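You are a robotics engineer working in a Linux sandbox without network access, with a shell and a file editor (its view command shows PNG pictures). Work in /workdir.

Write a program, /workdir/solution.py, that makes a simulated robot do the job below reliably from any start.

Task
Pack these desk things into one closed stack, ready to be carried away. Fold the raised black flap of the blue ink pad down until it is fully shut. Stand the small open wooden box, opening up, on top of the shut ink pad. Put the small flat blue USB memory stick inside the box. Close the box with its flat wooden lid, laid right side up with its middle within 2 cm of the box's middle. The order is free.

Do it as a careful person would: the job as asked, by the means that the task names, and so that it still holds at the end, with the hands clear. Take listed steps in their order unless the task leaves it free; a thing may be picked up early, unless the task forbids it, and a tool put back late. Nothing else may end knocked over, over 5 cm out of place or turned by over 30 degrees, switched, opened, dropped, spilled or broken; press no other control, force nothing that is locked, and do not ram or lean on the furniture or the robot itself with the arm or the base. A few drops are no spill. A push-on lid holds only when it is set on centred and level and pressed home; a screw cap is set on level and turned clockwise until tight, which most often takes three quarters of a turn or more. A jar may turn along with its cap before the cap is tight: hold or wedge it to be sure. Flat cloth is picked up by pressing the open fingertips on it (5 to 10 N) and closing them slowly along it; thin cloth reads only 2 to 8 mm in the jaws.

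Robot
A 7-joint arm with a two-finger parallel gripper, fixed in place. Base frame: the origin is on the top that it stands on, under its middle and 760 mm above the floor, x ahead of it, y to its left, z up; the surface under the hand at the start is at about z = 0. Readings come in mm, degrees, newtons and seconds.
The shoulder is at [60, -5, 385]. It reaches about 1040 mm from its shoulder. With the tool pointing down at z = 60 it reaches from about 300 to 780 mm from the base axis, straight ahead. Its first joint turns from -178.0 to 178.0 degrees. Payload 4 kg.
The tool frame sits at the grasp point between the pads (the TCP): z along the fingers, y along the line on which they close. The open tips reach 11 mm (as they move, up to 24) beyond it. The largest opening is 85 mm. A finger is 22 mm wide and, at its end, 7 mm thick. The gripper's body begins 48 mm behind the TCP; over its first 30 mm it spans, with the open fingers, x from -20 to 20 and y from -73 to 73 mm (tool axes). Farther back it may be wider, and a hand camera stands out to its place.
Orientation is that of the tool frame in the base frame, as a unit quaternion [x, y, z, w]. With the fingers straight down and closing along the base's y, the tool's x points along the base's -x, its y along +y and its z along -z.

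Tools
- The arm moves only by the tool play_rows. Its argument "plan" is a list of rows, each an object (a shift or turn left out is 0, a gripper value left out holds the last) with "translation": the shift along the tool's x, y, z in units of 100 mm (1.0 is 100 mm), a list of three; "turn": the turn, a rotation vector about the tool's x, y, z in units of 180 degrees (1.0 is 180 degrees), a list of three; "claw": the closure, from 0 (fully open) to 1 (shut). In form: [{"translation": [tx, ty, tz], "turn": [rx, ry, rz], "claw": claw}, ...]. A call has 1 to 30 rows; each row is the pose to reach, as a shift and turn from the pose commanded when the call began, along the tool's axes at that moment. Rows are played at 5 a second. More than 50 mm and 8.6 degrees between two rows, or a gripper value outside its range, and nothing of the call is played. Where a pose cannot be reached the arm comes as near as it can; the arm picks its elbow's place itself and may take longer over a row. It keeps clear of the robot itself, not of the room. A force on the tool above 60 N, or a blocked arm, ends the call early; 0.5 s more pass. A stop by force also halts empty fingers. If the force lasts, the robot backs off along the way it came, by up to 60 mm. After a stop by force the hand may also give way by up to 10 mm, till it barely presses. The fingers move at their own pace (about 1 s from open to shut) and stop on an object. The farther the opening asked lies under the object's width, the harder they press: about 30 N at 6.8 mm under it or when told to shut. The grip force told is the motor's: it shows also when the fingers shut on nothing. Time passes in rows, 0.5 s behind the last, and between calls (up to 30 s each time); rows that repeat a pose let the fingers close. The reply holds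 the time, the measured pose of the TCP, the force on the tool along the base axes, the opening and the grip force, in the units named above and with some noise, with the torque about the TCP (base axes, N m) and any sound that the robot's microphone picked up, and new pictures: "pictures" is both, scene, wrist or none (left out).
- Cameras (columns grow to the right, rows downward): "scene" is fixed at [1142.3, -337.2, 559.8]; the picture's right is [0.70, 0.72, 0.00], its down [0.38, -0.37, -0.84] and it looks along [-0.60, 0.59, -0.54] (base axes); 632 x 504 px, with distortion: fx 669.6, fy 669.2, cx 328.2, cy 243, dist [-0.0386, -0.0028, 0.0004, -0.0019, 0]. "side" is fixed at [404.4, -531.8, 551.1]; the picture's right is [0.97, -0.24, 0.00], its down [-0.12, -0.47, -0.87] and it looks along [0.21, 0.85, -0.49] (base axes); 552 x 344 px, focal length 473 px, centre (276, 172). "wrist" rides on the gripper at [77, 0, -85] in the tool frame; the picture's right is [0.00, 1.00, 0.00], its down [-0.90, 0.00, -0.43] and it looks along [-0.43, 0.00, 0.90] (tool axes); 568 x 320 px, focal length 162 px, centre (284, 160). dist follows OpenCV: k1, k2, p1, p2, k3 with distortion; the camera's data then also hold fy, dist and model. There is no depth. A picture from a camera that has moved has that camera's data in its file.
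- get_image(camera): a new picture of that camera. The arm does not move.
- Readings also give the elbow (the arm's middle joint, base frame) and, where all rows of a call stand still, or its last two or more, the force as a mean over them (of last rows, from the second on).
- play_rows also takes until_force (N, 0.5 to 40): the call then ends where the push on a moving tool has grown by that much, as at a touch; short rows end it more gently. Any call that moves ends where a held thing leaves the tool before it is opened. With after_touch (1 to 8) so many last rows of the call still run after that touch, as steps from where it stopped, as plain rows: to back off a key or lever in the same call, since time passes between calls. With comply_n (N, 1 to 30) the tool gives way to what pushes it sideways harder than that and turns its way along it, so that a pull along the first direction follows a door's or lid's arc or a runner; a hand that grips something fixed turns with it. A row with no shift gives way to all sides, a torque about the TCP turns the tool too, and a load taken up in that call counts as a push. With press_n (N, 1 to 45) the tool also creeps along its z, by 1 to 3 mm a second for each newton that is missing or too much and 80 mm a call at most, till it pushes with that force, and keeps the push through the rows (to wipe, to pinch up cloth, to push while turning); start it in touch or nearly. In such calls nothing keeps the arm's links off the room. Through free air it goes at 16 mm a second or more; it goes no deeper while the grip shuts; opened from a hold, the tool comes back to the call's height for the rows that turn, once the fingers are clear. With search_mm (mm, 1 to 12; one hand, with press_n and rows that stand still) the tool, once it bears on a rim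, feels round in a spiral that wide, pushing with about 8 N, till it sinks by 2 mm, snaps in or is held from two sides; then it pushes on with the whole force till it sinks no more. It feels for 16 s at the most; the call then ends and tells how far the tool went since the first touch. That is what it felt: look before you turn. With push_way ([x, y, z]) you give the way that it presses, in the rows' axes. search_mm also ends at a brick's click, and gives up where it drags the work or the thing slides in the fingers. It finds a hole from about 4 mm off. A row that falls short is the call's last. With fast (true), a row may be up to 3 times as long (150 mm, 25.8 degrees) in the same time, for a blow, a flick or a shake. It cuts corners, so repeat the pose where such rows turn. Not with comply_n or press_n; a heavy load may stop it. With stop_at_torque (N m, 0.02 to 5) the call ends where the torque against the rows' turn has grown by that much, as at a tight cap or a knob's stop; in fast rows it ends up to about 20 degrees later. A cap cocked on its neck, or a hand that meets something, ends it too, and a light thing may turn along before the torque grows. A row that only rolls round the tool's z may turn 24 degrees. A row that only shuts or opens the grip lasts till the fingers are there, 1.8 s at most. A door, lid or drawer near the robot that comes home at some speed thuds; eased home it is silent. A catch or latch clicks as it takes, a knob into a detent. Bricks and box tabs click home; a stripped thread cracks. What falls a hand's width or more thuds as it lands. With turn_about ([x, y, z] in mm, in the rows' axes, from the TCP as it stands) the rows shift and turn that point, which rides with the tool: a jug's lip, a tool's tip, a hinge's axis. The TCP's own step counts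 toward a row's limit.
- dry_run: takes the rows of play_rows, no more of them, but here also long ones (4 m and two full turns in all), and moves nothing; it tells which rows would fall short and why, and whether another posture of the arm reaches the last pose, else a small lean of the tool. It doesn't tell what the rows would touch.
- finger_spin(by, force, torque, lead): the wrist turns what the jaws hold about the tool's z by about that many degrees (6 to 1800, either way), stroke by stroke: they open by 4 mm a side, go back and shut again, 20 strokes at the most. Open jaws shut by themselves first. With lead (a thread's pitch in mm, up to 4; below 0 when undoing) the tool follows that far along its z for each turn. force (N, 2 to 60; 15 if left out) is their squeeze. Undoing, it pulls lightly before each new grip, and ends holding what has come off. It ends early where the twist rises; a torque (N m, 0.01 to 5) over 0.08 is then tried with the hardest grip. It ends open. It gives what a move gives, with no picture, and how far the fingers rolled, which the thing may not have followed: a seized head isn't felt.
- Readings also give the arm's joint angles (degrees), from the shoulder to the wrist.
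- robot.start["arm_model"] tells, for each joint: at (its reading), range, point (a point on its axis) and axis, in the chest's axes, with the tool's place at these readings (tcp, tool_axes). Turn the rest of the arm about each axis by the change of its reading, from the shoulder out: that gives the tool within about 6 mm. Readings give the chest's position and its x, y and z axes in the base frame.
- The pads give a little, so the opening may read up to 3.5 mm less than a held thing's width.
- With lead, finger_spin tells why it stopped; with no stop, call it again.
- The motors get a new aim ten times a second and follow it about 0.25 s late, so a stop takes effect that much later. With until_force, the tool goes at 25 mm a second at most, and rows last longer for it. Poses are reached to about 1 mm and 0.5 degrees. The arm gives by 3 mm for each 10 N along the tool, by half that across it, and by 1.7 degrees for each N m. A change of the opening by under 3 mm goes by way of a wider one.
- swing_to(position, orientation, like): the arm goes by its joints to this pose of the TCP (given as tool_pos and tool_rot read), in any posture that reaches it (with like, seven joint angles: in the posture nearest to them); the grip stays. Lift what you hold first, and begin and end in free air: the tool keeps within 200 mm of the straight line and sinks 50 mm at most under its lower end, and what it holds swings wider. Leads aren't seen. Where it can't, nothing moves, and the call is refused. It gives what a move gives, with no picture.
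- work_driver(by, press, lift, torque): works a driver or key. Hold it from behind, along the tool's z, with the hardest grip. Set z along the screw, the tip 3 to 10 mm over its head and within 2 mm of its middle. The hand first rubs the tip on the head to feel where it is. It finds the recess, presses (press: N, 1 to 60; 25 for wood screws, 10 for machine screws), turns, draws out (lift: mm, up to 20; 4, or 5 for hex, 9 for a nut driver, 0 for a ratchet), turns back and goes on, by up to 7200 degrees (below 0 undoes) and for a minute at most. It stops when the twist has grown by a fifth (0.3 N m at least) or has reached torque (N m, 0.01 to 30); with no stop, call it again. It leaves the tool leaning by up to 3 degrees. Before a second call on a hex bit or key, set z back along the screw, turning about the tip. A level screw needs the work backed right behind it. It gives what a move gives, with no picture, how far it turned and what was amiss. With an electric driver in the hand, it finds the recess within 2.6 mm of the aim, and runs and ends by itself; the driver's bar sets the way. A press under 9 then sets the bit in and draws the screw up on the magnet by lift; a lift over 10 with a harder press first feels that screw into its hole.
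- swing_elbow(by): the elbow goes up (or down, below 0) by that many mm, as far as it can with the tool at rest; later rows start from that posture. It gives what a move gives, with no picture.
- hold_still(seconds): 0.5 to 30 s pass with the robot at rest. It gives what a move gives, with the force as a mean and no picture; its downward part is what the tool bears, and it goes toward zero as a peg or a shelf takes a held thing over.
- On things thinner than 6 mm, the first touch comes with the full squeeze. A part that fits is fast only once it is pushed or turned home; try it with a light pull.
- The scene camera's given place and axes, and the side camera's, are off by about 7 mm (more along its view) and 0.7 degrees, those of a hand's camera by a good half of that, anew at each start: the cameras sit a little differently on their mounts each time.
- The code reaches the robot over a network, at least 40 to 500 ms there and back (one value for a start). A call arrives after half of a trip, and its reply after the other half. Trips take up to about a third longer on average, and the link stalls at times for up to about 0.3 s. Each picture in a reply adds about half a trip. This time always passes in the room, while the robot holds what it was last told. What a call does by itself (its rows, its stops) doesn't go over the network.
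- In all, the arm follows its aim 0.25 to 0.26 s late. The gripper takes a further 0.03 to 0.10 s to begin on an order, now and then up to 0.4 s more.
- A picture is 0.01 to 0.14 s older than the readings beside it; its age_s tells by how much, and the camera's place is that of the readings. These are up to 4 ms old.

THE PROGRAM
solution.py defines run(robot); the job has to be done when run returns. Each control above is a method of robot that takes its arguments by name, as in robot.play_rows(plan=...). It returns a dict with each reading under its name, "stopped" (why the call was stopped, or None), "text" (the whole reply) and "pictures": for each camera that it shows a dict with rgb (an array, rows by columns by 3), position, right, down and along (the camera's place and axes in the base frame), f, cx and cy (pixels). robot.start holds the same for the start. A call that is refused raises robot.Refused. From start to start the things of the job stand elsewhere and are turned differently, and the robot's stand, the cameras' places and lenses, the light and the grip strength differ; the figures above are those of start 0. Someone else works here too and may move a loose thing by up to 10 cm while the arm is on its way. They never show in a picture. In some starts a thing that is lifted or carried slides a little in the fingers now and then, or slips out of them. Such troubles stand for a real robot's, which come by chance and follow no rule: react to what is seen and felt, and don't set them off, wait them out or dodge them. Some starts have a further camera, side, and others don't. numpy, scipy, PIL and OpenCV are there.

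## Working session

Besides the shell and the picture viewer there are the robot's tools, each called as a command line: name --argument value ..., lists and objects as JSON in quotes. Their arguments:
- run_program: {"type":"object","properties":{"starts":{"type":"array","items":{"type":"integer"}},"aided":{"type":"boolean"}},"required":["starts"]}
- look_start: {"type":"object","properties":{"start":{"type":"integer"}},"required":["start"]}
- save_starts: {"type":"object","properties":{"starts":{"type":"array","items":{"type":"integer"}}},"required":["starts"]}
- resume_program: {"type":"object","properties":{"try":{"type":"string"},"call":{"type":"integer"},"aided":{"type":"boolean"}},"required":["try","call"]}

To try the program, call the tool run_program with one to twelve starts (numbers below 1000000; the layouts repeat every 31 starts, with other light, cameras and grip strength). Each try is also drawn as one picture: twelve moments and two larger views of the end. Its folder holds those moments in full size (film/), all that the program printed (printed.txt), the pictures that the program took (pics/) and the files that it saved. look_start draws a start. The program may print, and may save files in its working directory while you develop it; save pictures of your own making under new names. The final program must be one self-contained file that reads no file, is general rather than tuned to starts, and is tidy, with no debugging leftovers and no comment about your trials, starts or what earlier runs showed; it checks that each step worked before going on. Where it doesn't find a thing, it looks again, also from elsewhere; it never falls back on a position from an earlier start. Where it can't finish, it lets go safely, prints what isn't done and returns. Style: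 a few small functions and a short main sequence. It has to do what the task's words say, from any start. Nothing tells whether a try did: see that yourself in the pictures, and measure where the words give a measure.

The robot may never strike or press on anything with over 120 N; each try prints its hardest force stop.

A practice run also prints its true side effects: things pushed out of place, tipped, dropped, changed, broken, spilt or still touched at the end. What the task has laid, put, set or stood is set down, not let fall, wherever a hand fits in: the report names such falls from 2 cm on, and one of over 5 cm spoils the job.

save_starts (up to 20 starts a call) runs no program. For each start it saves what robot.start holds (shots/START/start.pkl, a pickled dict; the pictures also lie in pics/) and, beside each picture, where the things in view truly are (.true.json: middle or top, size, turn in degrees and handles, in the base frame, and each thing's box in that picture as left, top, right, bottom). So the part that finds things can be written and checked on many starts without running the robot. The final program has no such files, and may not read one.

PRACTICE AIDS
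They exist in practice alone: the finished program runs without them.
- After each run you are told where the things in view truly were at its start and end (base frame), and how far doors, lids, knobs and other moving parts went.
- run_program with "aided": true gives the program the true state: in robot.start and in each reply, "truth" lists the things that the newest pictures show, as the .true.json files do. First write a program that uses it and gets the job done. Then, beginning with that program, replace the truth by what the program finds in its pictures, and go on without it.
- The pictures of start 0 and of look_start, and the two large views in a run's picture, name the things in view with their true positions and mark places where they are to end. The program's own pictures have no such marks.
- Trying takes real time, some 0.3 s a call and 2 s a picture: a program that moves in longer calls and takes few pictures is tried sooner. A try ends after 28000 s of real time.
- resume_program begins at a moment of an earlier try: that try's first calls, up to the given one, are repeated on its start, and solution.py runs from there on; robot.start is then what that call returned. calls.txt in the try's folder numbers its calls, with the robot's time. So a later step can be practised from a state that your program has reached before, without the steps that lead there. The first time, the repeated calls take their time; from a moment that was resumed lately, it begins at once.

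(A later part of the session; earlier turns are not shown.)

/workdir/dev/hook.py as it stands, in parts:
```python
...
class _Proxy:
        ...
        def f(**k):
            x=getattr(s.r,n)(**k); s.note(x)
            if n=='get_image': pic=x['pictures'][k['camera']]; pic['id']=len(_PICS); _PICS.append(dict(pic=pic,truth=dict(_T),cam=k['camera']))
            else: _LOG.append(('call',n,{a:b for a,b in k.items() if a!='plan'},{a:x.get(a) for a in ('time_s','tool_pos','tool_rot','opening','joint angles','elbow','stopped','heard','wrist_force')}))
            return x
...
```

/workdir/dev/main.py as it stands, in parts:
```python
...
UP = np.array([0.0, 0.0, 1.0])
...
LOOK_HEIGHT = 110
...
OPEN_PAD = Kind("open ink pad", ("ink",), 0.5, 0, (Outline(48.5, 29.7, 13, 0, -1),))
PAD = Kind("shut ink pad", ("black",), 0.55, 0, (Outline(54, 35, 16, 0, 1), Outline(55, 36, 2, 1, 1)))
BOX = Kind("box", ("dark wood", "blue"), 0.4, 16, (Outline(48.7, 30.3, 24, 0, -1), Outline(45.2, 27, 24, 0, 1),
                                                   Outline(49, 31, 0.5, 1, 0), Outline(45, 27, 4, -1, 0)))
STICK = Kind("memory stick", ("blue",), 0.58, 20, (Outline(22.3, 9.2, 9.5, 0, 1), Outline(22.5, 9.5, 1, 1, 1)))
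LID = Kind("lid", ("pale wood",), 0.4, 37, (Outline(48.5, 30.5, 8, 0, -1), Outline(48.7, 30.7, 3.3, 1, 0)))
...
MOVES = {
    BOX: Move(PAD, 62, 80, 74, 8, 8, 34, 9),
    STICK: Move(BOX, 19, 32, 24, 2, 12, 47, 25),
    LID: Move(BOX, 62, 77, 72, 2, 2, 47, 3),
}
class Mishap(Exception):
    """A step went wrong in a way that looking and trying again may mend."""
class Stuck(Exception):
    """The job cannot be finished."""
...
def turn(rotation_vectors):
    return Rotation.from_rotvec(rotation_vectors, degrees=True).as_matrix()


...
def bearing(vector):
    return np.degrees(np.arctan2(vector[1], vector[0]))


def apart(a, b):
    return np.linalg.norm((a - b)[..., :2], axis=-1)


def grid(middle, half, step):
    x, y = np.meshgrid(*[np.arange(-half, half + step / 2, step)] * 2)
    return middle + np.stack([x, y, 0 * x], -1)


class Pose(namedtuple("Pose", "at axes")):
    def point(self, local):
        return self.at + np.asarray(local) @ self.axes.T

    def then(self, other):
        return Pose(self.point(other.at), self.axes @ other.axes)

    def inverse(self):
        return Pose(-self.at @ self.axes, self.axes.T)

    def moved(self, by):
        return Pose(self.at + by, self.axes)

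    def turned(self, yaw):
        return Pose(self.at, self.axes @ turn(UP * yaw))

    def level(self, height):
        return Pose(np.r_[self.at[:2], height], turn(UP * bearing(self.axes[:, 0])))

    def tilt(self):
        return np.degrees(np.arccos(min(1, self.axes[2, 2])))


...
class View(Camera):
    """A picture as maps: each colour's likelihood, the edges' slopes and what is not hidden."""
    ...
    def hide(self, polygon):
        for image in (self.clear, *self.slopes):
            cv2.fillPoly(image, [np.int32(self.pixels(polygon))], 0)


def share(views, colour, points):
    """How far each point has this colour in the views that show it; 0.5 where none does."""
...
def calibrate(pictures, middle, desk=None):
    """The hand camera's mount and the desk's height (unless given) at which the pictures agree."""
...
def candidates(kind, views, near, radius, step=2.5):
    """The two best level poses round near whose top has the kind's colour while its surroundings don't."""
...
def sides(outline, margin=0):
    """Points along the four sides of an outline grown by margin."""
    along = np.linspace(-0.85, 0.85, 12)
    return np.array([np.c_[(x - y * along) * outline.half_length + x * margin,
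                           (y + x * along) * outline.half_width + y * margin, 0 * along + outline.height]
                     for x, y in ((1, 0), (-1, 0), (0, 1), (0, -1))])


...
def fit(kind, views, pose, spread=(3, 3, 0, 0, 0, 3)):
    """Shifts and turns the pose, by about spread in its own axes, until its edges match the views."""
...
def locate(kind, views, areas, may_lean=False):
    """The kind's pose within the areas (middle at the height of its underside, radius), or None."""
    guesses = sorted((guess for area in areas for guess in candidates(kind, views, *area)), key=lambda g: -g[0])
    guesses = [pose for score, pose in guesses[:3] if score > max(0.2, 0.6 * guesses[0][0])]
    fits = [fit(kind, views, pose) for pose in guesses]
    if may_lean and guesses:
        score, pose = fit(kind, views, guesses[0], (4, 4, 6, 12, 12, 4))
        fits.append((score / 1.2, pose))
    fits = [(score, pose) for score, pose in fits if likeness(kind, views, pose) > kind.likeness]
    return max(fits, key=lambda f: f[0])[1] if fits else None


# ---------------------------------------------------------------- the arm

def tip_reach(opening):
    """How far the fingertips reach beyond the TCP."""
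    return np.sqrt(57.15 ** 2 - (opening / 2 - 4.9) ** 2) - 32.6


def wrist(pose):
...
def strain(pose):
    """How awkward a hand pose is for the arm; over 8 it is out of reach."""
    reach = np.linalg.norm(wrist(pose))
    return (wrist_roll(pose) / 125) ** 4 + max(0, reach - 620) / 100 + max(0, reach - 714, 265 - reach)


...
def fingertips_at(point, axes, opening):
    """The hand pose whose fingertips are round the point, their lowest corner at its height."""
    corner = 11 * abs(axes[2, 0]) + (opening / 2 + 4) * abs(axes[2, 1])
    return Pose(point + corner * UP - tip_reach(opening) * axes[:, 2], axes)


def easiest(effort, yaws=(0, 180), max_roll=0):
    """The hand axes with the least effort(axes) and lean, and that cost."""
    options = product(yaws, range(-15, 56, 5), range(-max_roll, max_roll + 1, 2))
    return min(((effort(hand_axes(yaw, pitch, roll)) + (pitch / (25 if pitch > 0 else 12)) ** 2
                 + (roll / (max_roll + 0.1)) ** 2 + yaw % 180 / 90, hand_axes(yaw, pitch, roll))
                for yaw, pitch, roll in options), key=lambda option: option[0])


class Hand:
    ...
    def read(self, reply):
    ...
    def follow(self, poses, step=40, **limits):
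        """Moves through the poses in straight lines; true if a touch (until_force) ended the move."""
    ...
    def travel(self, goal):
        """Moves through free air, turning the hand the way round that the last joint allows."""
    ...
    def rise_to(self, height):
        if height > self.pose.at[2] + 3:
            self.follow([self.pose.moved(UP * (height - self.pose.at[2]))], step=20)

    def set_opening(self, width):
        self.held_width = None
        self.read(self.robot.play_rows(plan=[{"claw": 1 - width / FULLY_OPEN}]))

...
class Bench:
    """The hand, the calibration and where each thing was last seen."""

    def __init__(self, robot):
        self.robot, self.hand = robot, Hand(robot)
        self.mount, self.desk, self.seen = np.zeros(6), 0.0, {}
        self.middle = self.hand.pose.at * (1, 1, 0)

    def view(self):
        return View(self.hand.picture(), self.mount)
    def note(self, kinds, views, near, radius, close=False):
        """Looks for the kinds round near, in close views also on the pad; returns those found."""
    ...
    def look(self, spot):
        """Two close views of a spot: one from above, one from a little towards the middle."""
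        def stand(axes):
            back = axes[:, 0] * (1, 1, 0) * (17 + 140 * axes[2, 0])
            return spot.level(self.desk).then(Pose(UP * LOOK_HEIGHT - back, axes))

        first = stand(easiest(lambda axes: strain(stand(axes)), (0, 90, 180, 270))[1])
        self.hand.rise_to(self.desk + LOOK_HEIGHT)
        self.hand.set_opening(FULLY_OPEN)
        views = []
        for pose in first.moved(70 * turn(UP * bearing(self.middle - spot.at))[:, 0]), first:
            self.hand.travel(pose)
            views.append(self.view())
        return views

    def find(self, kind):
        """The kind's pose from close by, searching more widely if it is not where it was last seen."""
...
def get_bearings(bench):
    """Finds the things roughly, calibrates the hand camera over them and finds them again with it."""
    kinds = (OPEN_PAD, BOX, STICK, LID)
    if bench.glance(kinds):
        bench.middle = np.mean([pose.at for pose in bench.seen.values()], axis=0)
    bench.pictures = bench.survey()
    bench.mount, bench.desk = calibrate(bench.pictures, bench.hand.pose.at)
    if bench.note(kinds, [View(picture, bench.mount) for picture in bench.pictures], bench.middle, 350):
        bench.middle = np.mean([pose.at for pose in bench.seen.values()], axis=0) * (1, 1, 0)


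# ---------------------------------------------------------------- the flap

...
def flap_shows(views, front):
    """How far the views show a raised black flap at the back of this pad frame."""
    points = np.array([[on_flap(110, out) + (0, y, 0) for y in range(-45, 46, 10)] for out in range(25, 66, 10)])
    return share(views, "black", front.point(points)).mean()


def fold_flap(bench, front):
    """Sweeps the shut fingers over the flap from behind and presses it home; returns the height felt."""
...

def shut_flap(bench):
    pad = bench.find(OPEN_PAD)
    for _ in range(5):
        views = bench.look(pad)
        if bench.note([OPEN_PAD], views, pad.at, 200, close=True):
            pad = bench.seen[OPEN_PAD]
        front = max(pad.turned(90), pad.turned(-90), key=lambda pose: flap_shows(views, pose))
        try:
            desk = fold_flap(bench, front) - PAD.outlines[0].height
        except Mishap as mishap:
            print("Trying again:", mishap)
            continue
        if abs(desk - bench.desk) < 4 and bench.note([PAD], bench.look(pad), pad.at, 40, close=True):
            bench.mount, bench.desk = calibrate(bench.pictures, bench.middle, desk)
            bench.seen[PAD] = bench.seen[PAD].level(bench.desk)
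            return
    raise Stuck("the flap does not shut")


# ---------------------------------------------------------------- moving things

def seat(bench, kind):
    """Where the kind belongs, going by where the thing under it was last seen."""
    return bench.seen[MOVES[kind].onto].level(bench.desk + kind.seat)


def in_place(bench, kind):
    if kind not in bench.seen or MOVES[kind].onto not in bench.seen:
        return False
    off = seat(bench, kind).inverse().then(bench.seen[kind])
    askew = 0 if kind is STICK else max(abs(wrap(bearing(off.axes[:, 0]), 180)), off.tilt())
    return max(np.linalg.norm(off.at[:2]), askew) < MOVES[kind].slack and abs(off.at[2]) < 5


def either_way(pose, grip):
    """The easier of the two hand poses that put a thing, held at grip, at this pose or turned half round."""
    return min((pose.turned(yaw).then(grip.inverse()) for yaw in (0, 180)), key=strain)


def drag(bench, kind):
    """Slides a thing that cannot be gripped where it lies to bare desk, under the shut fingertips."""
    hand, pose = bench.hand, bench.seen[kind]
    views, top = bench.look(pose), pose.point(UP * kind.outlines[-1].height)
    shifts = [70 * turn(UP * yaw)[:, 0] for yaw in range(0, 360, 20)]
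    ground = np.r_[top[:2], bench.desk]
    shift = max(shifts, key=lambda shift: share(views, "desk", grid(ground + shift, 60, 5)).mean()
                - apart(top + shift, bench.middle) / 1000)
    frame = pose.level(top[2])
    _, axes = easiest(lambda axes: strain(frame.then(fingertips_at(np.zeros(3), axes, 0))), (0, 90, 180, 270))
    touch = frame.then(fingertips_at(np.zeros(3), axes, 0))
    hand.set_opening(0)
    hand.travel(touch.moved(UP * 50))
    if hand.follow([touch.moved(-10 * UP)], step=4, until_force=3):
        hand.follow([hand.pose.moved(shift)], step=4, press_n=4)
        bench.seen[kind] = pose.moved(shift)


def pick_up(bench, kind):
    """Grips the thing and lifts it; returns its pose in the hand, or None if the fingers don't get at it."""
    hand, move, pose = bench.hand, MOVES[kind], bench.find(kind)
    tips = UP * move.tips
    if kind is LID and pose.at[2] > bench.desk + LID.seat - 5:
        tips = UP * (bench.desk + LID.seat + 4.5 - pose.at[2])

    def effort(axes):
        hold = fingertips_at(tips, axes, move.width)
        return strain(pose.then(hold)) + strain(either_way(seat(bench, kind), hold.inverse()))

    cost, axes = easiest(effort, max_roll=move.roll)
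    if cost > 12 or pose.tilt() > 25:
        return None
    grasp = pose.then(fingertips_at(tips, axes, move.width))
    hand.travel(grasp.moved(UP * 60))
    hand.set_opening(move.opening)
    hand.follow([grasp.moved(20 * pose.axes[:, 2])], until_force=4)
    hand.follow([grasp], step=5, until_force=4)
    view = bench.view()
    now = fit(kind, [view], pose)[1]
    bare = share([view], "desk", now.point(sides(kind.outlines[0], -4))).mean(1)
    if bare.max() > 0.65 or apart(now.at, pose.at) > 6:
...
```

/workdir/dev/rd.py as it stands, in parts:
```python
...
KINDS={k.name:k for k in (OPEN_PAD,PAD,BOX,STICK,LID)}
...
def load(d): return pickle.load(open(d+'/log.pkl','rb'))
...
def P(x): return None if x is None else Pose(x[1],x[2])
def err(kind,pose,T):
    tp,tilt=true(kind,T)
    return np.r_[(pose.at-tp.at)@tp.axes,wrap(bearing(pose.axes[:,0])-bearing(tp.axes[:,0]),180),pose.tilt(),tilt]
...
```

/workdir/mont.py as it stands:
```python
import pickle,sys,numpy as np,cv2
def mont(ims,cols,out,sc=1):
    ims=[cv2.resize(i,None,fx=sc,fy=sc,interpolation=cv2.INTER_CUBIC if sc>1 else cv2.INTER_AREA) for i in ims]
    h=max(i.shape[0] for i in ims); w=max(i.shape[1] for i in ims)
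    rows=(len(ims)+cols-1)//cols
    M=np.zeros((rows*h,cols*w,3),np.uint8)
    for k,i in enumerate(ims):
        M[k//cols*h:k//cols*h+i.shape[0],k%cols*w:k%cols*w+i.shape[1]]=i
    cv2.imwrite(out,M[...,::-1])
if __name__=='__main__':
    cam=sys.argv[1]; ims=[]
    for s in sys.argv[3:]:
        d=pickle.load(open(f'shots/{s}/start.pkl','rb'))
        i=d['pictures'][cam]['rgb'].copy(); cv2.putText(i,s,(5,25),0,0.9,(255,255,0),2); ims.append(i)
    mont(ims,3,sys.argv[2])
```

```bash
cd /workdir && cat dev/hook.py dev/rd.py; ls dev runs
```

```text
# ======== development hooks (not part of the final program)
import pickle as _pickle, time as _time, traceback as _tb
_LOG=[]; _T={}; _PICS=[]; _ST={}
class _Proxy:
    def __init__(s,r): s.r=r; s.start=r.start; s.Refused=r.Refused; s.note(r.start)
    def note(s,x):
        t=x.get('truth')
        if t:
            for y in (t.get('things',t) if isinstance(t,dict) else t): _T[y['name']]=y
    def __getattr__(s,n):
        def f(**k):
            x=getattr(s.r,n)(**k); s.note(x)
            if n=='get_image': pic=x['pictures'][k['camera']]; pic['id']=len(_PICS); _PICS.append(dict(pic=pic,truth=dict(_T),cam=k['camera']))
            else: _LOG.append(('call',n,{a:b for a,b in k.items() if a!='plan'},{a:x.get(a) for a in ('time_s','tool_pos','tool_rot','opening','joint angles','elbow','stopped','heard','wrist_force')}))
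            return x
        return f
_vi=View.__init__
def _vinit(self,picture,mount=np.zeros(6)):
    _vi(self,picture,mount); self.id=picture.get('id'); self.mount=np.array(mount)
    if self.id is not None: _PICS[self.id]['pic']=picture
View.__init__=_vinit
def _plain(x):
    if isinstance(x,Pose): return ('pose',np.array(x.at),np.array(x.axes))
    if isinstance(x,Kind): return x.name
    if isinstance(x,View): return ('view',x.id,x.mount)
    if isinstance(x,(list,tuple)): return [_plain(y) for y in x]
    if isinstance(x,(Bench,dict)): return None
    return x
def _trace(name):
    f=globals()[name]
    def g(*a,**k):
        _LOG.append(('in',name,len(_PICS)))
        try: r=f(*a,**k)
        except Exception as e: _LOG.append(('raise',name,repr(e))); raise
        _LOG.append(('out',name,_plain(a),k,_plain(r))); return r
    globals()[name]=g
for _n in 'locate calibrate fold_flap flap_shows drag pick_up take_aim put_down next_to_move'.split(): _trace(_n)
_run=run
def run(robot):
    t=_time.process_time()
    try: _run(_Proxy(robot))
    except Exception: print(_tb.format_exc()[-700:])
    finally: _pickle.dump(dict(log=_LOG,pics=_PICS,cpu=_time.process_time()-t),open('log.pkl','wb'))
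import sys; sys.path[:0]=['dev','.']
import pickle,glob,json,time,os
from main import *
from mont import mont
np.set_printoptions(precision=1,suppress=True,linewidth=200)
KINDS={k.name:k for k in (OPEN_PAD,PAD,BOX,STICK,LID)}
NAME={OPEN_PAD:'ink pad',PAD:'ink pad',BOX:'wooden card box',STICK:'blue memory stick',LID:'wooden lid'}
HZ={'ink pad':6.5,'wooden card box':12,'blue memory stick':5,'wooden lid':4}
def load(d): return pickle.load(open(d+'/log.pkl','rb'))
def true(kind,T):
    t=T[NAME[kind]]; at=np.array(t['centre'],float); at[2]-=HZ[t['name']]; R=turn(UP*(t['yaw']+90*(kind is STICK)))
    if kind is STICK: at=at-6*R[:,0]
    return Pose(at,R),t['tilt']
def P(x): return None if x is None else Pose(x[1],x[2])
def err(kind,pose,T):
    tp,tilt=true(kind,T)
    return np.r_[(pose.at-tp.at)@tp.axes,wrap(bearing(pose.axes[:,0])-bearing(tp.axes[:,0]),180),pose.tilt(),tilt]
def lamp(log,s):
    lay=s%31; best=1e9,0
    if lay in (2,26): return best
    cab=lay in (1,6,12,18,20,21,22,23,30); dx=200 if lay in (0,8,9,10) else -200 if lay==29 else 0
    f=lambda p: np.array([1100-p[0],(450 if lay in(18,23) else 400)-p[1],p[2]-40.]) if cab else np.array(p,float)+(dx,-50*(lay==0),0)
    S=[(f((788,413,456))*(1-t)+f((790,378,337))*t,27+41*t) for t in np.linspace(0,1,9)]
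    for e in log:
        if e[0]!='call': continue
        r=e[3]; h=Pose(np.array(r['tool_pos']),Rotation.from_quat(r['tool_rot']).as_matrix()); W=h.point(-HAND_LENGTH*UP); E=np.array(r['elbow'])
        pts=[(a+(b-a)*t,48,n) for a,b,n in((SHOULDER,E,'upper'),(E,W,'fore'),(W,h.point(-60*UP),'hand')) for t in np.linspace(0,1,25)]+[(h.point((70,0,-168)),28,'module')]
        for p,rad,n in pts:
            for c,cr in S:
                d=np.hypot(max(0,apart(p,c)-cr),p[2]-c[2])-rad
                if d<best[0]: best=round(d),n,r['time_s']
    return best
def story(d,full=True):
    D=load(d); L=D['log']; out=[]; t=0
    for e in L:
        if e[0]=='call':
            t=e[3]['time_s']
            if e[3]['heard']: out.append('HEARD(%s)'%str(e[3]['heard'])[:12])
            if e[3]['stopped'] and 'asked' not in e[3]['stopped']: out.append('STOP(%s)'%e[3]['stopped'][:30])
        if e[0]=='in' and e[1] in('pick_up','drag','fold_flap','take_aim','put_down'): out.append('\n  %d %s'%(t,e[1]))
        if e[0]=='raise': out.append('RAISE '+e[2])
        if e[0]=='out':
            n,a,r=e[1],e[2],e[4]
            if n=='locate':
                k=KINDS[a[0]]; i=a[1][-1][1]; T=D['pics'][i]['truth']
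                if len(a[1])>2 or D['pics'][i]['cam']=='scene': out.append(k.name[:4]+('?' if r is None else '%d'%np.hypot(*err(k,P(r),T)[:2]) if T else '+')); continue
                out.append('%s#%d%s'%(k.name[-5:],i,'-' if r is None else err(k,P(r),T).round(1).tolist() if T else P(r).at.round(1).tolist()+[round(P(r).tilt())]))
            if n=='calibrate': out.append('cal%s %.1f'%(r[0].round(1).tolist(),r[1]))
            if n=='fold_flap': out.append('felt %.1f'%r)
            if n=='flap_shows': out.append('f%.2f'%r)
            if n=='next_to_move': out.append('=> %s'%r)
            if n in('pick_up','take_aim') and r is None: out.append('NONE')
    print(d,'cpu %d'%D['cpu'],'lamp',lamp(L,int(d.split('start')[1].split('_')[0])),*out)
if __name__=='__main__':
    for d in sys.argv[1:]: story(d)
dev:
base0.py
cal.pkl
cal.py
col.py
col2.py
colfit.py
colplot.py
data.py
e1.py
e2.py
e3.py
e4.py
e5.py
e6.py
ev1.py
ev2.py
ev3.py
ev4.py
ev5.py
geo.py
hook.py
main.py
rd.py
see.py
st.py

runs:
003_start22
004_start5
005_start5
006_start5
007_start0
007_start1
007_start10
007_start12
007_start2
007_start20
007_start22
007_start24
007_start27
007_start3
007_start6
007_start7
008_start5
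009_start0
010_start6
010_start7
011_start12
011_start7
012_start0
012_start10
012_start12
012_start20
```

```bash
cd /workdir && cat mont.py; cat > dev/t1.py <<'E'
import sys; sys.path[:0]=['dev','.']
from rd import *
for d,i in (('runs/012_start0',17),('runs/012_start10',17),('runs/012_start20',17),('runs/012_start20',87),('runs/012_start12',17)):
    D=load(d)
    for e in D['log']:
        if e[0]=='out' and e[1]=='locate' and e[2][1][-1][1]==i:
            k=KINDS[e[2][0]]; v=View(D['pics'][i]['pic'],e[2][1][-1][2]); area=e[2][2][0]
            print(d,i,k.name,area)
            for sc,p in candidates(k,[v],np.array(area[0]),area[1]):
                s,p2=fit(k,[v],p); top=k.outlines[0]
                ins=sum(share([v],c,p2.point(sides(top)*(0.7,0.5,1))).mean() for c in k.colours)
                out=share([v],k.colours[0],p2.point(sides(top,8+0.6*top.height)*(1,1,.5))).mean(1)
                print('  ',round(sc,2),round(s,1),err(k,p2,D['pics'][i]['truth']),round(ins,2),out.round(2).tolist())
E
python dev/t1.py
```

```text
import pickle,sys,numpy as np,cv2
def mont(ims,cols,out,sc=1):
    ims=[cv2.resize(i,None,fx=sc,fy=sc,interpolation=cv2.INTER_CUBIC if sc>1 else cv2.INTER_AREA) for i in ims]
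    h=max(i.shape[0] for i in ims); w=max(i.shape[1] for i in ims)
    rows=(len(ims)+cols-1)//cols
    M=np.zeros((rows*h,cols*w,3),np.uint8)
    for k,i in enumerate(ims):
        M[k//cols*h:k//cols*h+i.shape[0],k%cols*w:k%cols*w+i.shape[1]]=i
    cv2.imwrite(out,M[...,::-1])
if __name__=='__main__':
    cam=sys.argv[1]; ims=[]
    for s in sys.argv[3:]:
        d=pickle.load(open(f'shots/{s}/start.pkl','rb'))
        i=d['pictures'][cam]['rgb'].copy(); cv2.putText(i,s,(5,25),0,0.9,(255,255,0),2); ims.append(i)
    mont(ims,3,sys.argv[2])
runs/012_start0 17 shut ink pad [array([700.9, 172.6,  -0.5]), 40]
   0.71 2.3 [-1.   0.6 -1.   0.3  0.   0. ] 0.9 [0.05000000074505806, 0.4300000071525574, 0.05000000074505806, 0.05000000074505806]
   0.43 1.5 [20.2  0.4 -1.  -0.8  0.   0. ] 0.63 [0.05000000074505806, 0.75, 0.05000000074505806, 0.05000000074505806]
runs/012_start10 17 shut ink pad [array([723.6,  76.1,  -0.6]), 40]
   0.72 2.6 [-0.3 -0.4 -1.1  0.6  0.   0. ] 0.91 [0.05000000074505806, 0.4099999964237213, 0.05000000074505806, 0.05000000074505806]
   0.41 1.6 [-17.   -0.6  -1.1   0.4   0.    0. ] 0.66 [0.05000000074505806, 0.7599999904632568, 0.05000000074505806, 0.05000000074505806]
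runs/012_start20 17 shut ink pad [array([677.8, 210.5, -40.5]), 40]
   0.56 2.7 [ 1.1  0.9 -1.   0.   0.   0. ] 0.76 [0.2199999988079071, 0.05000000074505806, 0.15000000596046448, 0.10999999940395355]
   0.32 1.4 [-17.7  19.3  -1.   89.6   0.    0. ] 0.55 [0.17000000178813934, 0.05999999865889549, 0.6100000143051147, 0.05000000074505806]
runs/012_start20 87 box [array([677.1, 211.7, -24.5]), 40]
   0.25 5.2 [ 1.3  0.1 -0.5  0.6  0.   0. ] 0.47 [0.38999998569488525, 0.05000000074505806, 0.05999999865889549, 0.05000000074505806]
   0.2 2.7 [-17.3  18.2  -0.5 -88.3   0.    0. ] 0.4 [0.05000000074505806, 0.11999999731779099, 0.23999999463558197, 0.05000000074505806]
runs/012_start12 17 shut ink pad [array([668.6, 157.5, -40.6]), 40]
   0.72 2.6 [-0.5  0.6 -1.1 -0.4  0.   0. ] 0.92 [0.05000000074505806, 0.3100000023841858, 0.05999999865889549, 0.05000000074505806]
   0.4 1.2 [-21.1  19.5  -1.1 -87.8   0.    0. ] 0.65 [0.05000000074505806, 0.05000000074505806, 0.3199999928474426, 0.6200000047683716]
```

```bash
cd /workdir && python dev/rd.py runs/012_start10 | cut -c1-330 | tail -32; cat > dev/t2.py <<'E'
import sys; sys.path[:0]=['dev','.']
from rd import *
D=load('runs/012_start10'); on=0
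for e in D['log']:
    if e[0]=='in' and e[1]=='drag': on=1; print('--',e[2])
    if on and e[0]=='call': r=e[3]; print(e[1],e[2],r['time_s'],r['tool_pos'],r['opening'],r['stopped'],r['wrist_force'])
    if e[0]=='out' and e[1]=='drag': on=0; break
E
python dev/t2.py
```

```text
  305 put_down k pad#35[-0.1, -0.3, -1.1, 0.3, 0.0, 0.0] lid#37- box#37- => box 
  346 pick_up box#39[-1.0, -1.2, -0.6, 0.2, 0.0, 0.0] 
  376 take_aim k pad#41- NONE 
  387 put_down k pad#43[-0.4, -0.2, -1.1, 0.4, 0.0, 0.0] lid#45- box#45- => box 
  426 pick_up box#47[-0.5, -1.0, -0.6, 0.5, 0.0, 0.0] 
  455 take_aim k pad#49- NONE 
  466 put_down k pad#51[-0.3, -0.1, -1.1, 0.2, 0.0, 0.0] lid#53- box#53- => box 
  504 pick_up box#55[-0.2, -0.5, -0.6, 0.3, 0.0, 0.0] 
  531 take_aim k pad#57- NONE 
  542 put_down k pad#59[-0.3, -0.2, -1.1, 0.5, 0.0, 0.0] lid#61- box#61- => box 
  582 pick_up box#63[-0.0, -0.9, -0.6, 0.8, 0.0, 0.0] 
  610 take_aim k pad#65- NONE 
  622 put_down k pad#67[-0.2, -0.1, -1.1, 0.4, 0.0, 0.0] lid#69- box#69- => box 
  660 pick_up box#71[-0.4, -1.2, -0.6, 0.2, 0.0, 0.0] 
  689 take_aim k pad#73- NONE 
  700 put_down k pad#75[-0.1, -0.1, -1.1, 0.4, 0.0, 0.0] lid#77- box#77- => box 
  742 pick_up box#79[-0.5, -0.8, -0.6, -0.2, 0.0, 0.0] 
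  770 take_aim k pad#81- NONE 
  781 put_down k pad#83[-0.5, -0.3, -1.1, 0.3, 0.0, 0.0] lid#85- box#85- => box 
  820 pick_up box#87[-0.1, -1.5, -0.6, 0.3, 0.0, 0.0] 
  848 take_aim k pad#89- NONE 
  860 put_down k pad#91[-0.6, -0.4, -1.1, 0.2, 0.0, 0.0] lid#93- box#93- => box 
  901 pick_up box#95[-0.0, -1.2, -0.6, -0.3, 0.0, 0.0] 
  928 take_aim k pad#97- NONE 
  939 put_down k pad#99[-0.2, -0.3, -1.1, 0.3, 0.0, 0.0] lid#101- box#101- => box 
  978 pick_up box#103[-0.8, -1.5, -0.6, 0.2, 0.0, 0.0] 
  1005 take_aim k pad#105[-0.0, -0.3, -1.1, 0.4, 0.0, 0.0] 
  1015 put_down lid#107- box#107[-0.6, 0.5, -0.6, -0.2, 0.0, 0.0] stick#107[-0.6, 0.5, -0.6, -1.1, 0.0, 90.0] => memory stick 
  1032 pick_up stick#109[-2.2, -0.2, 0.5, -4.3, 19.1, 90.0] NONE 
  1068 drag lid#114- box#114[-0.6, 0.9, -0.6, -0.6, 0.0, 0.0] stick#114- => memory stick 
  1108 pick_up stick#116[0.2, 0.3, -0.6, -0.1, 0.0, 90.0] stick#118[0.3, 0.3, -0.6, 1.4, 0.0, 90.0] NONE 
  1157 drag
-- 111
play_rows {} 1070.3 [814.1, 88.5, 106.1] 32.3 None [-0.8, 0.9, 0.5]
play_rows {} 1072.0 [814.1, 88.4, 105.6] 85.0 None [0.6, -0.5, 0.1]
play_rows {} 1073.6 [776.7, 94.4, 107.2] 85.0 None [-0.3, -0.8, 0.5]
play_rows {} 1075.3 [738.8, 101.8, 107.3] 85.0 None [0.0, 0.4, -0.3]
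play_rows {} 1077.1 [702.3, 107.1, 110.0] 85.0 None [-0.2, 0.3, 0.7]
play_rows {} 1078.1 [701.6, 106.6, 109.5] 85.0 None [-0.2, 0.4, -0.1]
play_rows {} 1080.0 [768.6, 87.2, 109.2] 85.0 None [0.1, -1.0, 0.1]
play_rows {} 1081.1 [769.0, 87.6, 109.0] 85.0 None [0.6, 0.5, -0.1]
play_rows {} 1084.0 [768.8, 87.7, 109.5] 0.0 None [0.4, 0.2, -0.1]
play_rows {} 1085.3 [814.0, 84.6, 77.7] 0.0 None [0.3, 0.3, -0.4]
play_rows {} 1086.5 [814.0, 85.1, 78.0] 0.0 None [-0.1, 0.1, 0.4]
play_rows {'until_force': 3} 1090.0 [814.1, 84.3, 33.3] 0.0 stopped in row 14: the force on the tool changed by as much as was asked; the commanded pose now lies on the row's line, as far along as the tool got [-0.2, 0.1, 0.2]
play_rows {'press_n': 4} 1094.5 [827.7, 14.5, 25.9] 0.0 None [-0.4, 0.2, 1.1]
```

```bash
cd /workdir && cp dev/main.py dev/main_v1.py && python - <<'E'
s=open('dev/main.py').read()
def rep(a,b):
    global s
    assert s.count(a)==1,(s.count(a),a)
    s=s.replace(a,b)
rep('''        score, pose = fit(kind, views, guesses[0], (4, 4, 6, 12, 12, 4))
''','''        score, pose = fit(kind, views, guesses[0], (4, 4, 6, 0 if kind is STICK else 12, 12, 4))
''')
rep('''    return max(fits, key=lambda f: f[0])[1] if fits else None

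''','''    return max(fits, key=lambda f: f[0])[1] if fits else None


def confirm(kind, view, pose):
    """The pose refined in a new view that may show only part of the thing, or None if it has been moved."""
    now = fit(kind, [view], pose)[1]
    bare = share([view], "desk", now.point(sides(kind.outlines[0], -4))).mean(1)
    return now if bare.max() < 0.65 and apart(now.at, pose.at) < 6 else None

''')
rep('''        self.mount, self.desk, self.seen = np.zeros(6), 0.0, {}
''','''        self.mount, self.desk, self.pictures = np.zeros(6), 0.0, []
        self.seen, self.home = {}, {}
''')
rep('''    """The hand, the calibration and where each thing was last seen."""''','''    """The hand, the calibration, where each thing was last seen and where it last lay on the desk."""''')
rep('''        bench.middle = np.mean([pose.at for pose in bench.seen.values()], axis=0) * (1, 1, 0)

''','''        bench.middle = np.mean([pose.at for pose in bench.seen.values()], axis=0) * (1, 1, 0)
    return True

''')
a=s.index('def shut_flap'); b=s.index('# ---------------------------------------------------------------- moving things')
s=s[:a]+'''def shut_flap(bench):
    """Folds the flap down; true if it is then felt and seen to be shut."""
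    pad = bench.seen.get(OPEN_PAD) or bench.find(OPEN_PAD)
    views = bench.look(pad)
    if not bench.note([OPEN_PAD, PAD], views, pad.at, 40, close=True):
        pad = bench.find(OPEN_PAD)
        views = bench.look(pad)
    pad = bench.seen[OPEN_PAD]
    front = max(pad.turned(90), pad.turned(-90), key=lambda pose: flap_shows(views, pose))
    desk = fold_flap(bench, front) - PAD.outlines[0].height
    if abs(desk - bench.desk) > 5 or not bench.note([PAD], bench.look(pad), pad.at, 40, close=True):
        return False
    bench.mount, bench.desk = calibrate(bench.pictures, bench.middle, desk)
    bench.seen[PAD] = bench.seen[PAD].level(bench.desk)
    return True


'''+s[b:]
open('dev/main.py','w').write(s)
E
echo
```

```text
(no output)
```

```bash
cd /workdir && python - <<'E'
s=open('dev/main.py').read()
def rep(a,b):
    global s
    assert s.count(a)==1,(s.count(a),a)
    s=s.replace(a,b)
a=s.index('def shut_flap'); b=s.index('# ---------------------------------------------------------------- moving things')
s=s[:a]+'''def shut_flap(bench):
    """Folds the flap down; true if it is then felt and seen to be shut."""
    pad = bench.find(OPEN_PAD)
    front = max(pad.turned(90), pad.turned(-90), key=lambda pose: flap_shows(bench.views, pose))
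    desk = fold_flap(bench, front) - PAD.outlines[0].height
    if abs(desk - bench.desk) > 6 or bench.note([OPEN_PAD], bench.look(pad), pad.at, 200, close=True):
        return False
    bench.mount, bench.desk = calibrate(bench.pictures, bench.middle, desk + 0.5)
    bench.seen[PAD] = pad
    bench.find(PAD)
    return True


'''+s[b:]
rep("self.mount, self.desk, self.pictures = np.zeros(6), 0.0, []\n        self.seen, self.home = {}, {}","self.mount, self.desk = np.zeros(6), 0.0\n        self.pictures, self.views, self.seen, self.home = [], [], {}, {}")
rep('''        views = []
        for pose in first.moved(70 * turn(UP * bearing(self.middle - spot.at))[:, 0]), first:
            self.hand.travel(pose)
            views.append(self.view())
        return views
''','''        self.views = []
        for pose in first.moved(70 * turn(UP * bearing(self.middle - spot.at))[:, 0]), first:
            self.hand.travel(pose)
            self.views.append(self.view())
        return self.views
''')
a=s.index('def drag(bench')
s=s[:a]+'''def drag(bench, kind):
    """Slides a thing that cannot be gripped where it lies to bare desk, under the shut fingertips."""
    hand, pose = bench.hand, bench.seen[kind]
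    top = pose.point(UP * min(8, kind.outlines[0].height))
    shifts = [60 * turn(UP * yaw)[:, 0] for yaw in range(0, 360, 20)]
    shift = max(shifts, key=lambda shift: -apart(top + shift, bench.middle) / 1000
                + share(bench.views, "desk", grid(pose.level(bench.desk).at + shift, 50, 5)).mean())
    frame = Pose(top, turn(UP * bearing(top - bench.seen[PAD].at)))
    _, axes = easiest(lambda axes: strain(frame.then(fingertips_at(0, axes, 0))), max_roll=14)
    touch = frame.then(fingertips_at(0, axes, 0))
    hand.rise_to(bench.desk + LOOK_HEIGHT)
    hand.set_opening(0)
    hand.travel(touch.moved(UP * 50))
    if hand.follow([touch.moved(-10 * UP)], step=4, until_force=3):
        hand.follow([hand.pose] * 10 + [hand.pose.moved(shift)], step=4, press_n=5)
        bench.seen[kind] = pose.moved(shift)


def pick_up(bench, kind):
    """Grips the thing and lifts it; returns its pose in the hand, or None if the fingers don't get at it."""
    hand, move, pose = bench.hand, MOVES[kind], bench.find(kind)
    tips = UP * move.tips
    if kind is LID and pose.at[2] > bench.desk + LID.seat - 5:
        tips = UP * (bench.desk + LID.seat + 4.5 - pose.at[2])
    if pose.at[2] < bench.desk + 3 or kind not in bench.home:
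        bench.home[kind] = pose

    def effort(axes):
        hold = fingertips_at(tips, axes, move.width)
        return strain(pose.then(hold)) + strain(either_way(seat(bench, kind), hold.inverse()))

    cost, axes = easiest(effort, max_roll=move.roll)
    if cost > 12 or pose.tilt() > 25:
        return None
    grasp = pose.then(fingertips_at(tips, axes, move.width))
    hand.travel(grasp.moved(UP * 60))
    hand.set_opening(move.opening)
    hand.follow([grasp.moved(20 * pose.axes[:, 2])], until_force=4)
    hand.follow([grasp], step=5, until_force=4)
    pose = confirm(kind, bench.view(), pose)
    if pose is None:
        raise Mishap(f"the {kind.name} is not where it was")
    if np.linalg.norm(hand.pose.at - grasp.at) > 4:
        return None
    hand.set_opening(move.width - 10)
    if not -6 < hand.opening - move.width < 4:
        hand.set_opening(move.opening)
        return None
    hand.held_width, grip = hand.opening, hand.pose.inverse().then(pose)
    if abs(axes[2, 1]) < 0.05:
        grip = grip.moved((0, -grip.point(tips)[1], 0))
    hand.follow([hand.pose.moved(UP * max(8, bench.desk + move.carry - pose.at[2]))], step=12)
    return grip


def take_aim(bench, kind, grip):
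    """From beside the seat, measures the held thing and the one it goes onto; returns the grip, or None."""
    hand, move = bench.hand, MOVES[kind]
    over = either_way(seat(bench, kind), grip).moved(UP * (move.carry - kind.seat))
    heading = turn(UP * (bearing(over.axes[:, 1]) + 90))
    hand.travel(min((over.moved(heading @ (-45, side, 0)) for side in (-90, 90)),
                    key=lambda pose: strain(pose) + apart(pose.at, hand.pose.at) / 100))
    view = bench.view()
    held = fit(kind, [view], hand.pose.then(grip), (3, 1, 0, 0, 0, 1))[1]
    corners = sides(kind.outlines[0], 4).reshape(-1, 3)
    view.hide(held.point(corners[cv2.convexHull(np.float32(corners[:, :2]), returnPoints=False)[:, 0]]))
    base = confirm(move.onto, view, bench.seen[move.onto])
    if base is None:
        return None
    bench.seen[move.onto] = base
    return hand.pose.inverse().then(held) if move.onto is PAD or in_place(bench, move.onto) else None


def put_down(bench, kind, grip, pose):
    """Lowers the held thing at this pose until it touches, and lets go."""
    hand, move = bench.hand, MOVES[kind]
    goal = either_way(pose, grip)
    hand.travel(goal.moved(UP * (bench.desk + move.carry - pose.at[2])))
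    if not hand.follow([goal.moved(UP * 7)], step=5, until_force=3):
        hand.follow([goal.moved(UP * -6)], step=2, until_force=3)
    hand.set_opening(move.release)


def transfer(bench, kind):
    """Carries the thing to its seat, or back to the desk if what it goes onto has been moved."""
    hand, move = bench.hand, MOVES[kind]
    grip = pick_up(bench, kind)
    if grip is None:
        return drag(bench, kind)
    try:
        aimed = take_aim(bench, kind, grip)
        put_down(bench, kind, aimed or grip, seat(bench, kind) if aimed else bench.home[kind])
    finally:
        if hand.held_width:
            hand.follow([hand.pose.moved(UP * -(move.carry + 5))], step=4, until_force=3)
            hand.set_opening(move.release)
        bench.seen[kind] = hand.pose.then(grip)
    if not aimed:
        bench.find(move.onto)


def next_to_move(bench):
    """Looks at the stack and returns the lowest thing that is not in place, or None if all are."""
    views = bench.look(bench.seen[PAD])
    near = bench.seen[PAD].at
    if bench.note([LID], views, near, 90, close=True) and bench.seen[LID].at[2] > bench.desk + 6:
        return None if all(in_place(bench, kind) for kind in MOVES) else LID
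    for kind in BOX, STICK:
        if not (bench.note([kind], views, near, 90, close=True) and in_place(bench, kind)):
            return kind
    return LID


def build_stack(bench):
    """Moves the next thing to its seat; true if there is none left."""
    kind = next_to_move(bench)
    if kind:
        transfer(bench, kind)
    return not kind


def persist(step, bench, tries):
    """Repeats a step until it tells that it is done."""
    for _ in range(tries):
        try:
            if step(bench):
                return
        except Mishap as mishap:
            print("Trying again:", mishap)
    raise Stuck("too many tries")


def run(robot):
    bench = Bench(robot)
    try:
        persist(get_bearings, bench, 2)
        persist(shut_flap, bench, 5)
        persist(build_stack, bench, 16)
        print("The stack is packed.")
    except Stuck as reason:
        left = [f"the {kind.name} is not in place" for kind in MOVES if not in_place(bench, kind)]
        print(f"Not finished ({reason}):", "; ".join(["the flap is not shut"] * (PAD not in bench.seen) + left))
        bench.hand.rise_to(bench.desk + LOOK_HEIGHT)
'''
open('dev/main.py','w').write(s)
h=open('dev/hook.py').read()
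h=h.replace("'locate calibrate","'confirm locate calibrate")
open('dev/hook.py','w').write(h)
r=open('dev/rd.py').read()
r=r.replace("""            if n=='calibrate'""","""            if n=='confirm':
                k=KINDS[a[0]]; i=a[1][1]; T=D['pics'][i]['truth']
                out.append('c:%s#%d%s'%(k.name[-3:],i,'-' if r is None else err(k,P(r),T)[[0,1,3]].round(1).tolist() if T else '+'))
            if n=='calibrate'""")
r=r.replace("err(k,P(r),T).round(1).tolist() if T","(lambda e:e[[0,1,3]].round(1).tolist() if e[4]==0 and abs(e[2])<2 and (e[5]<1 or k is STICK) else e.round(1).tolist())(err(k,P(r),T)) if T")
r=r.replace("*out)","*[o.replace(', ',' ') for o in out])")
open('dev/rd.py','w').write(r)
E
cat dev/main.py dev/hook.py > solution.py; python -c "import solution"
```

```text
(no output)
```

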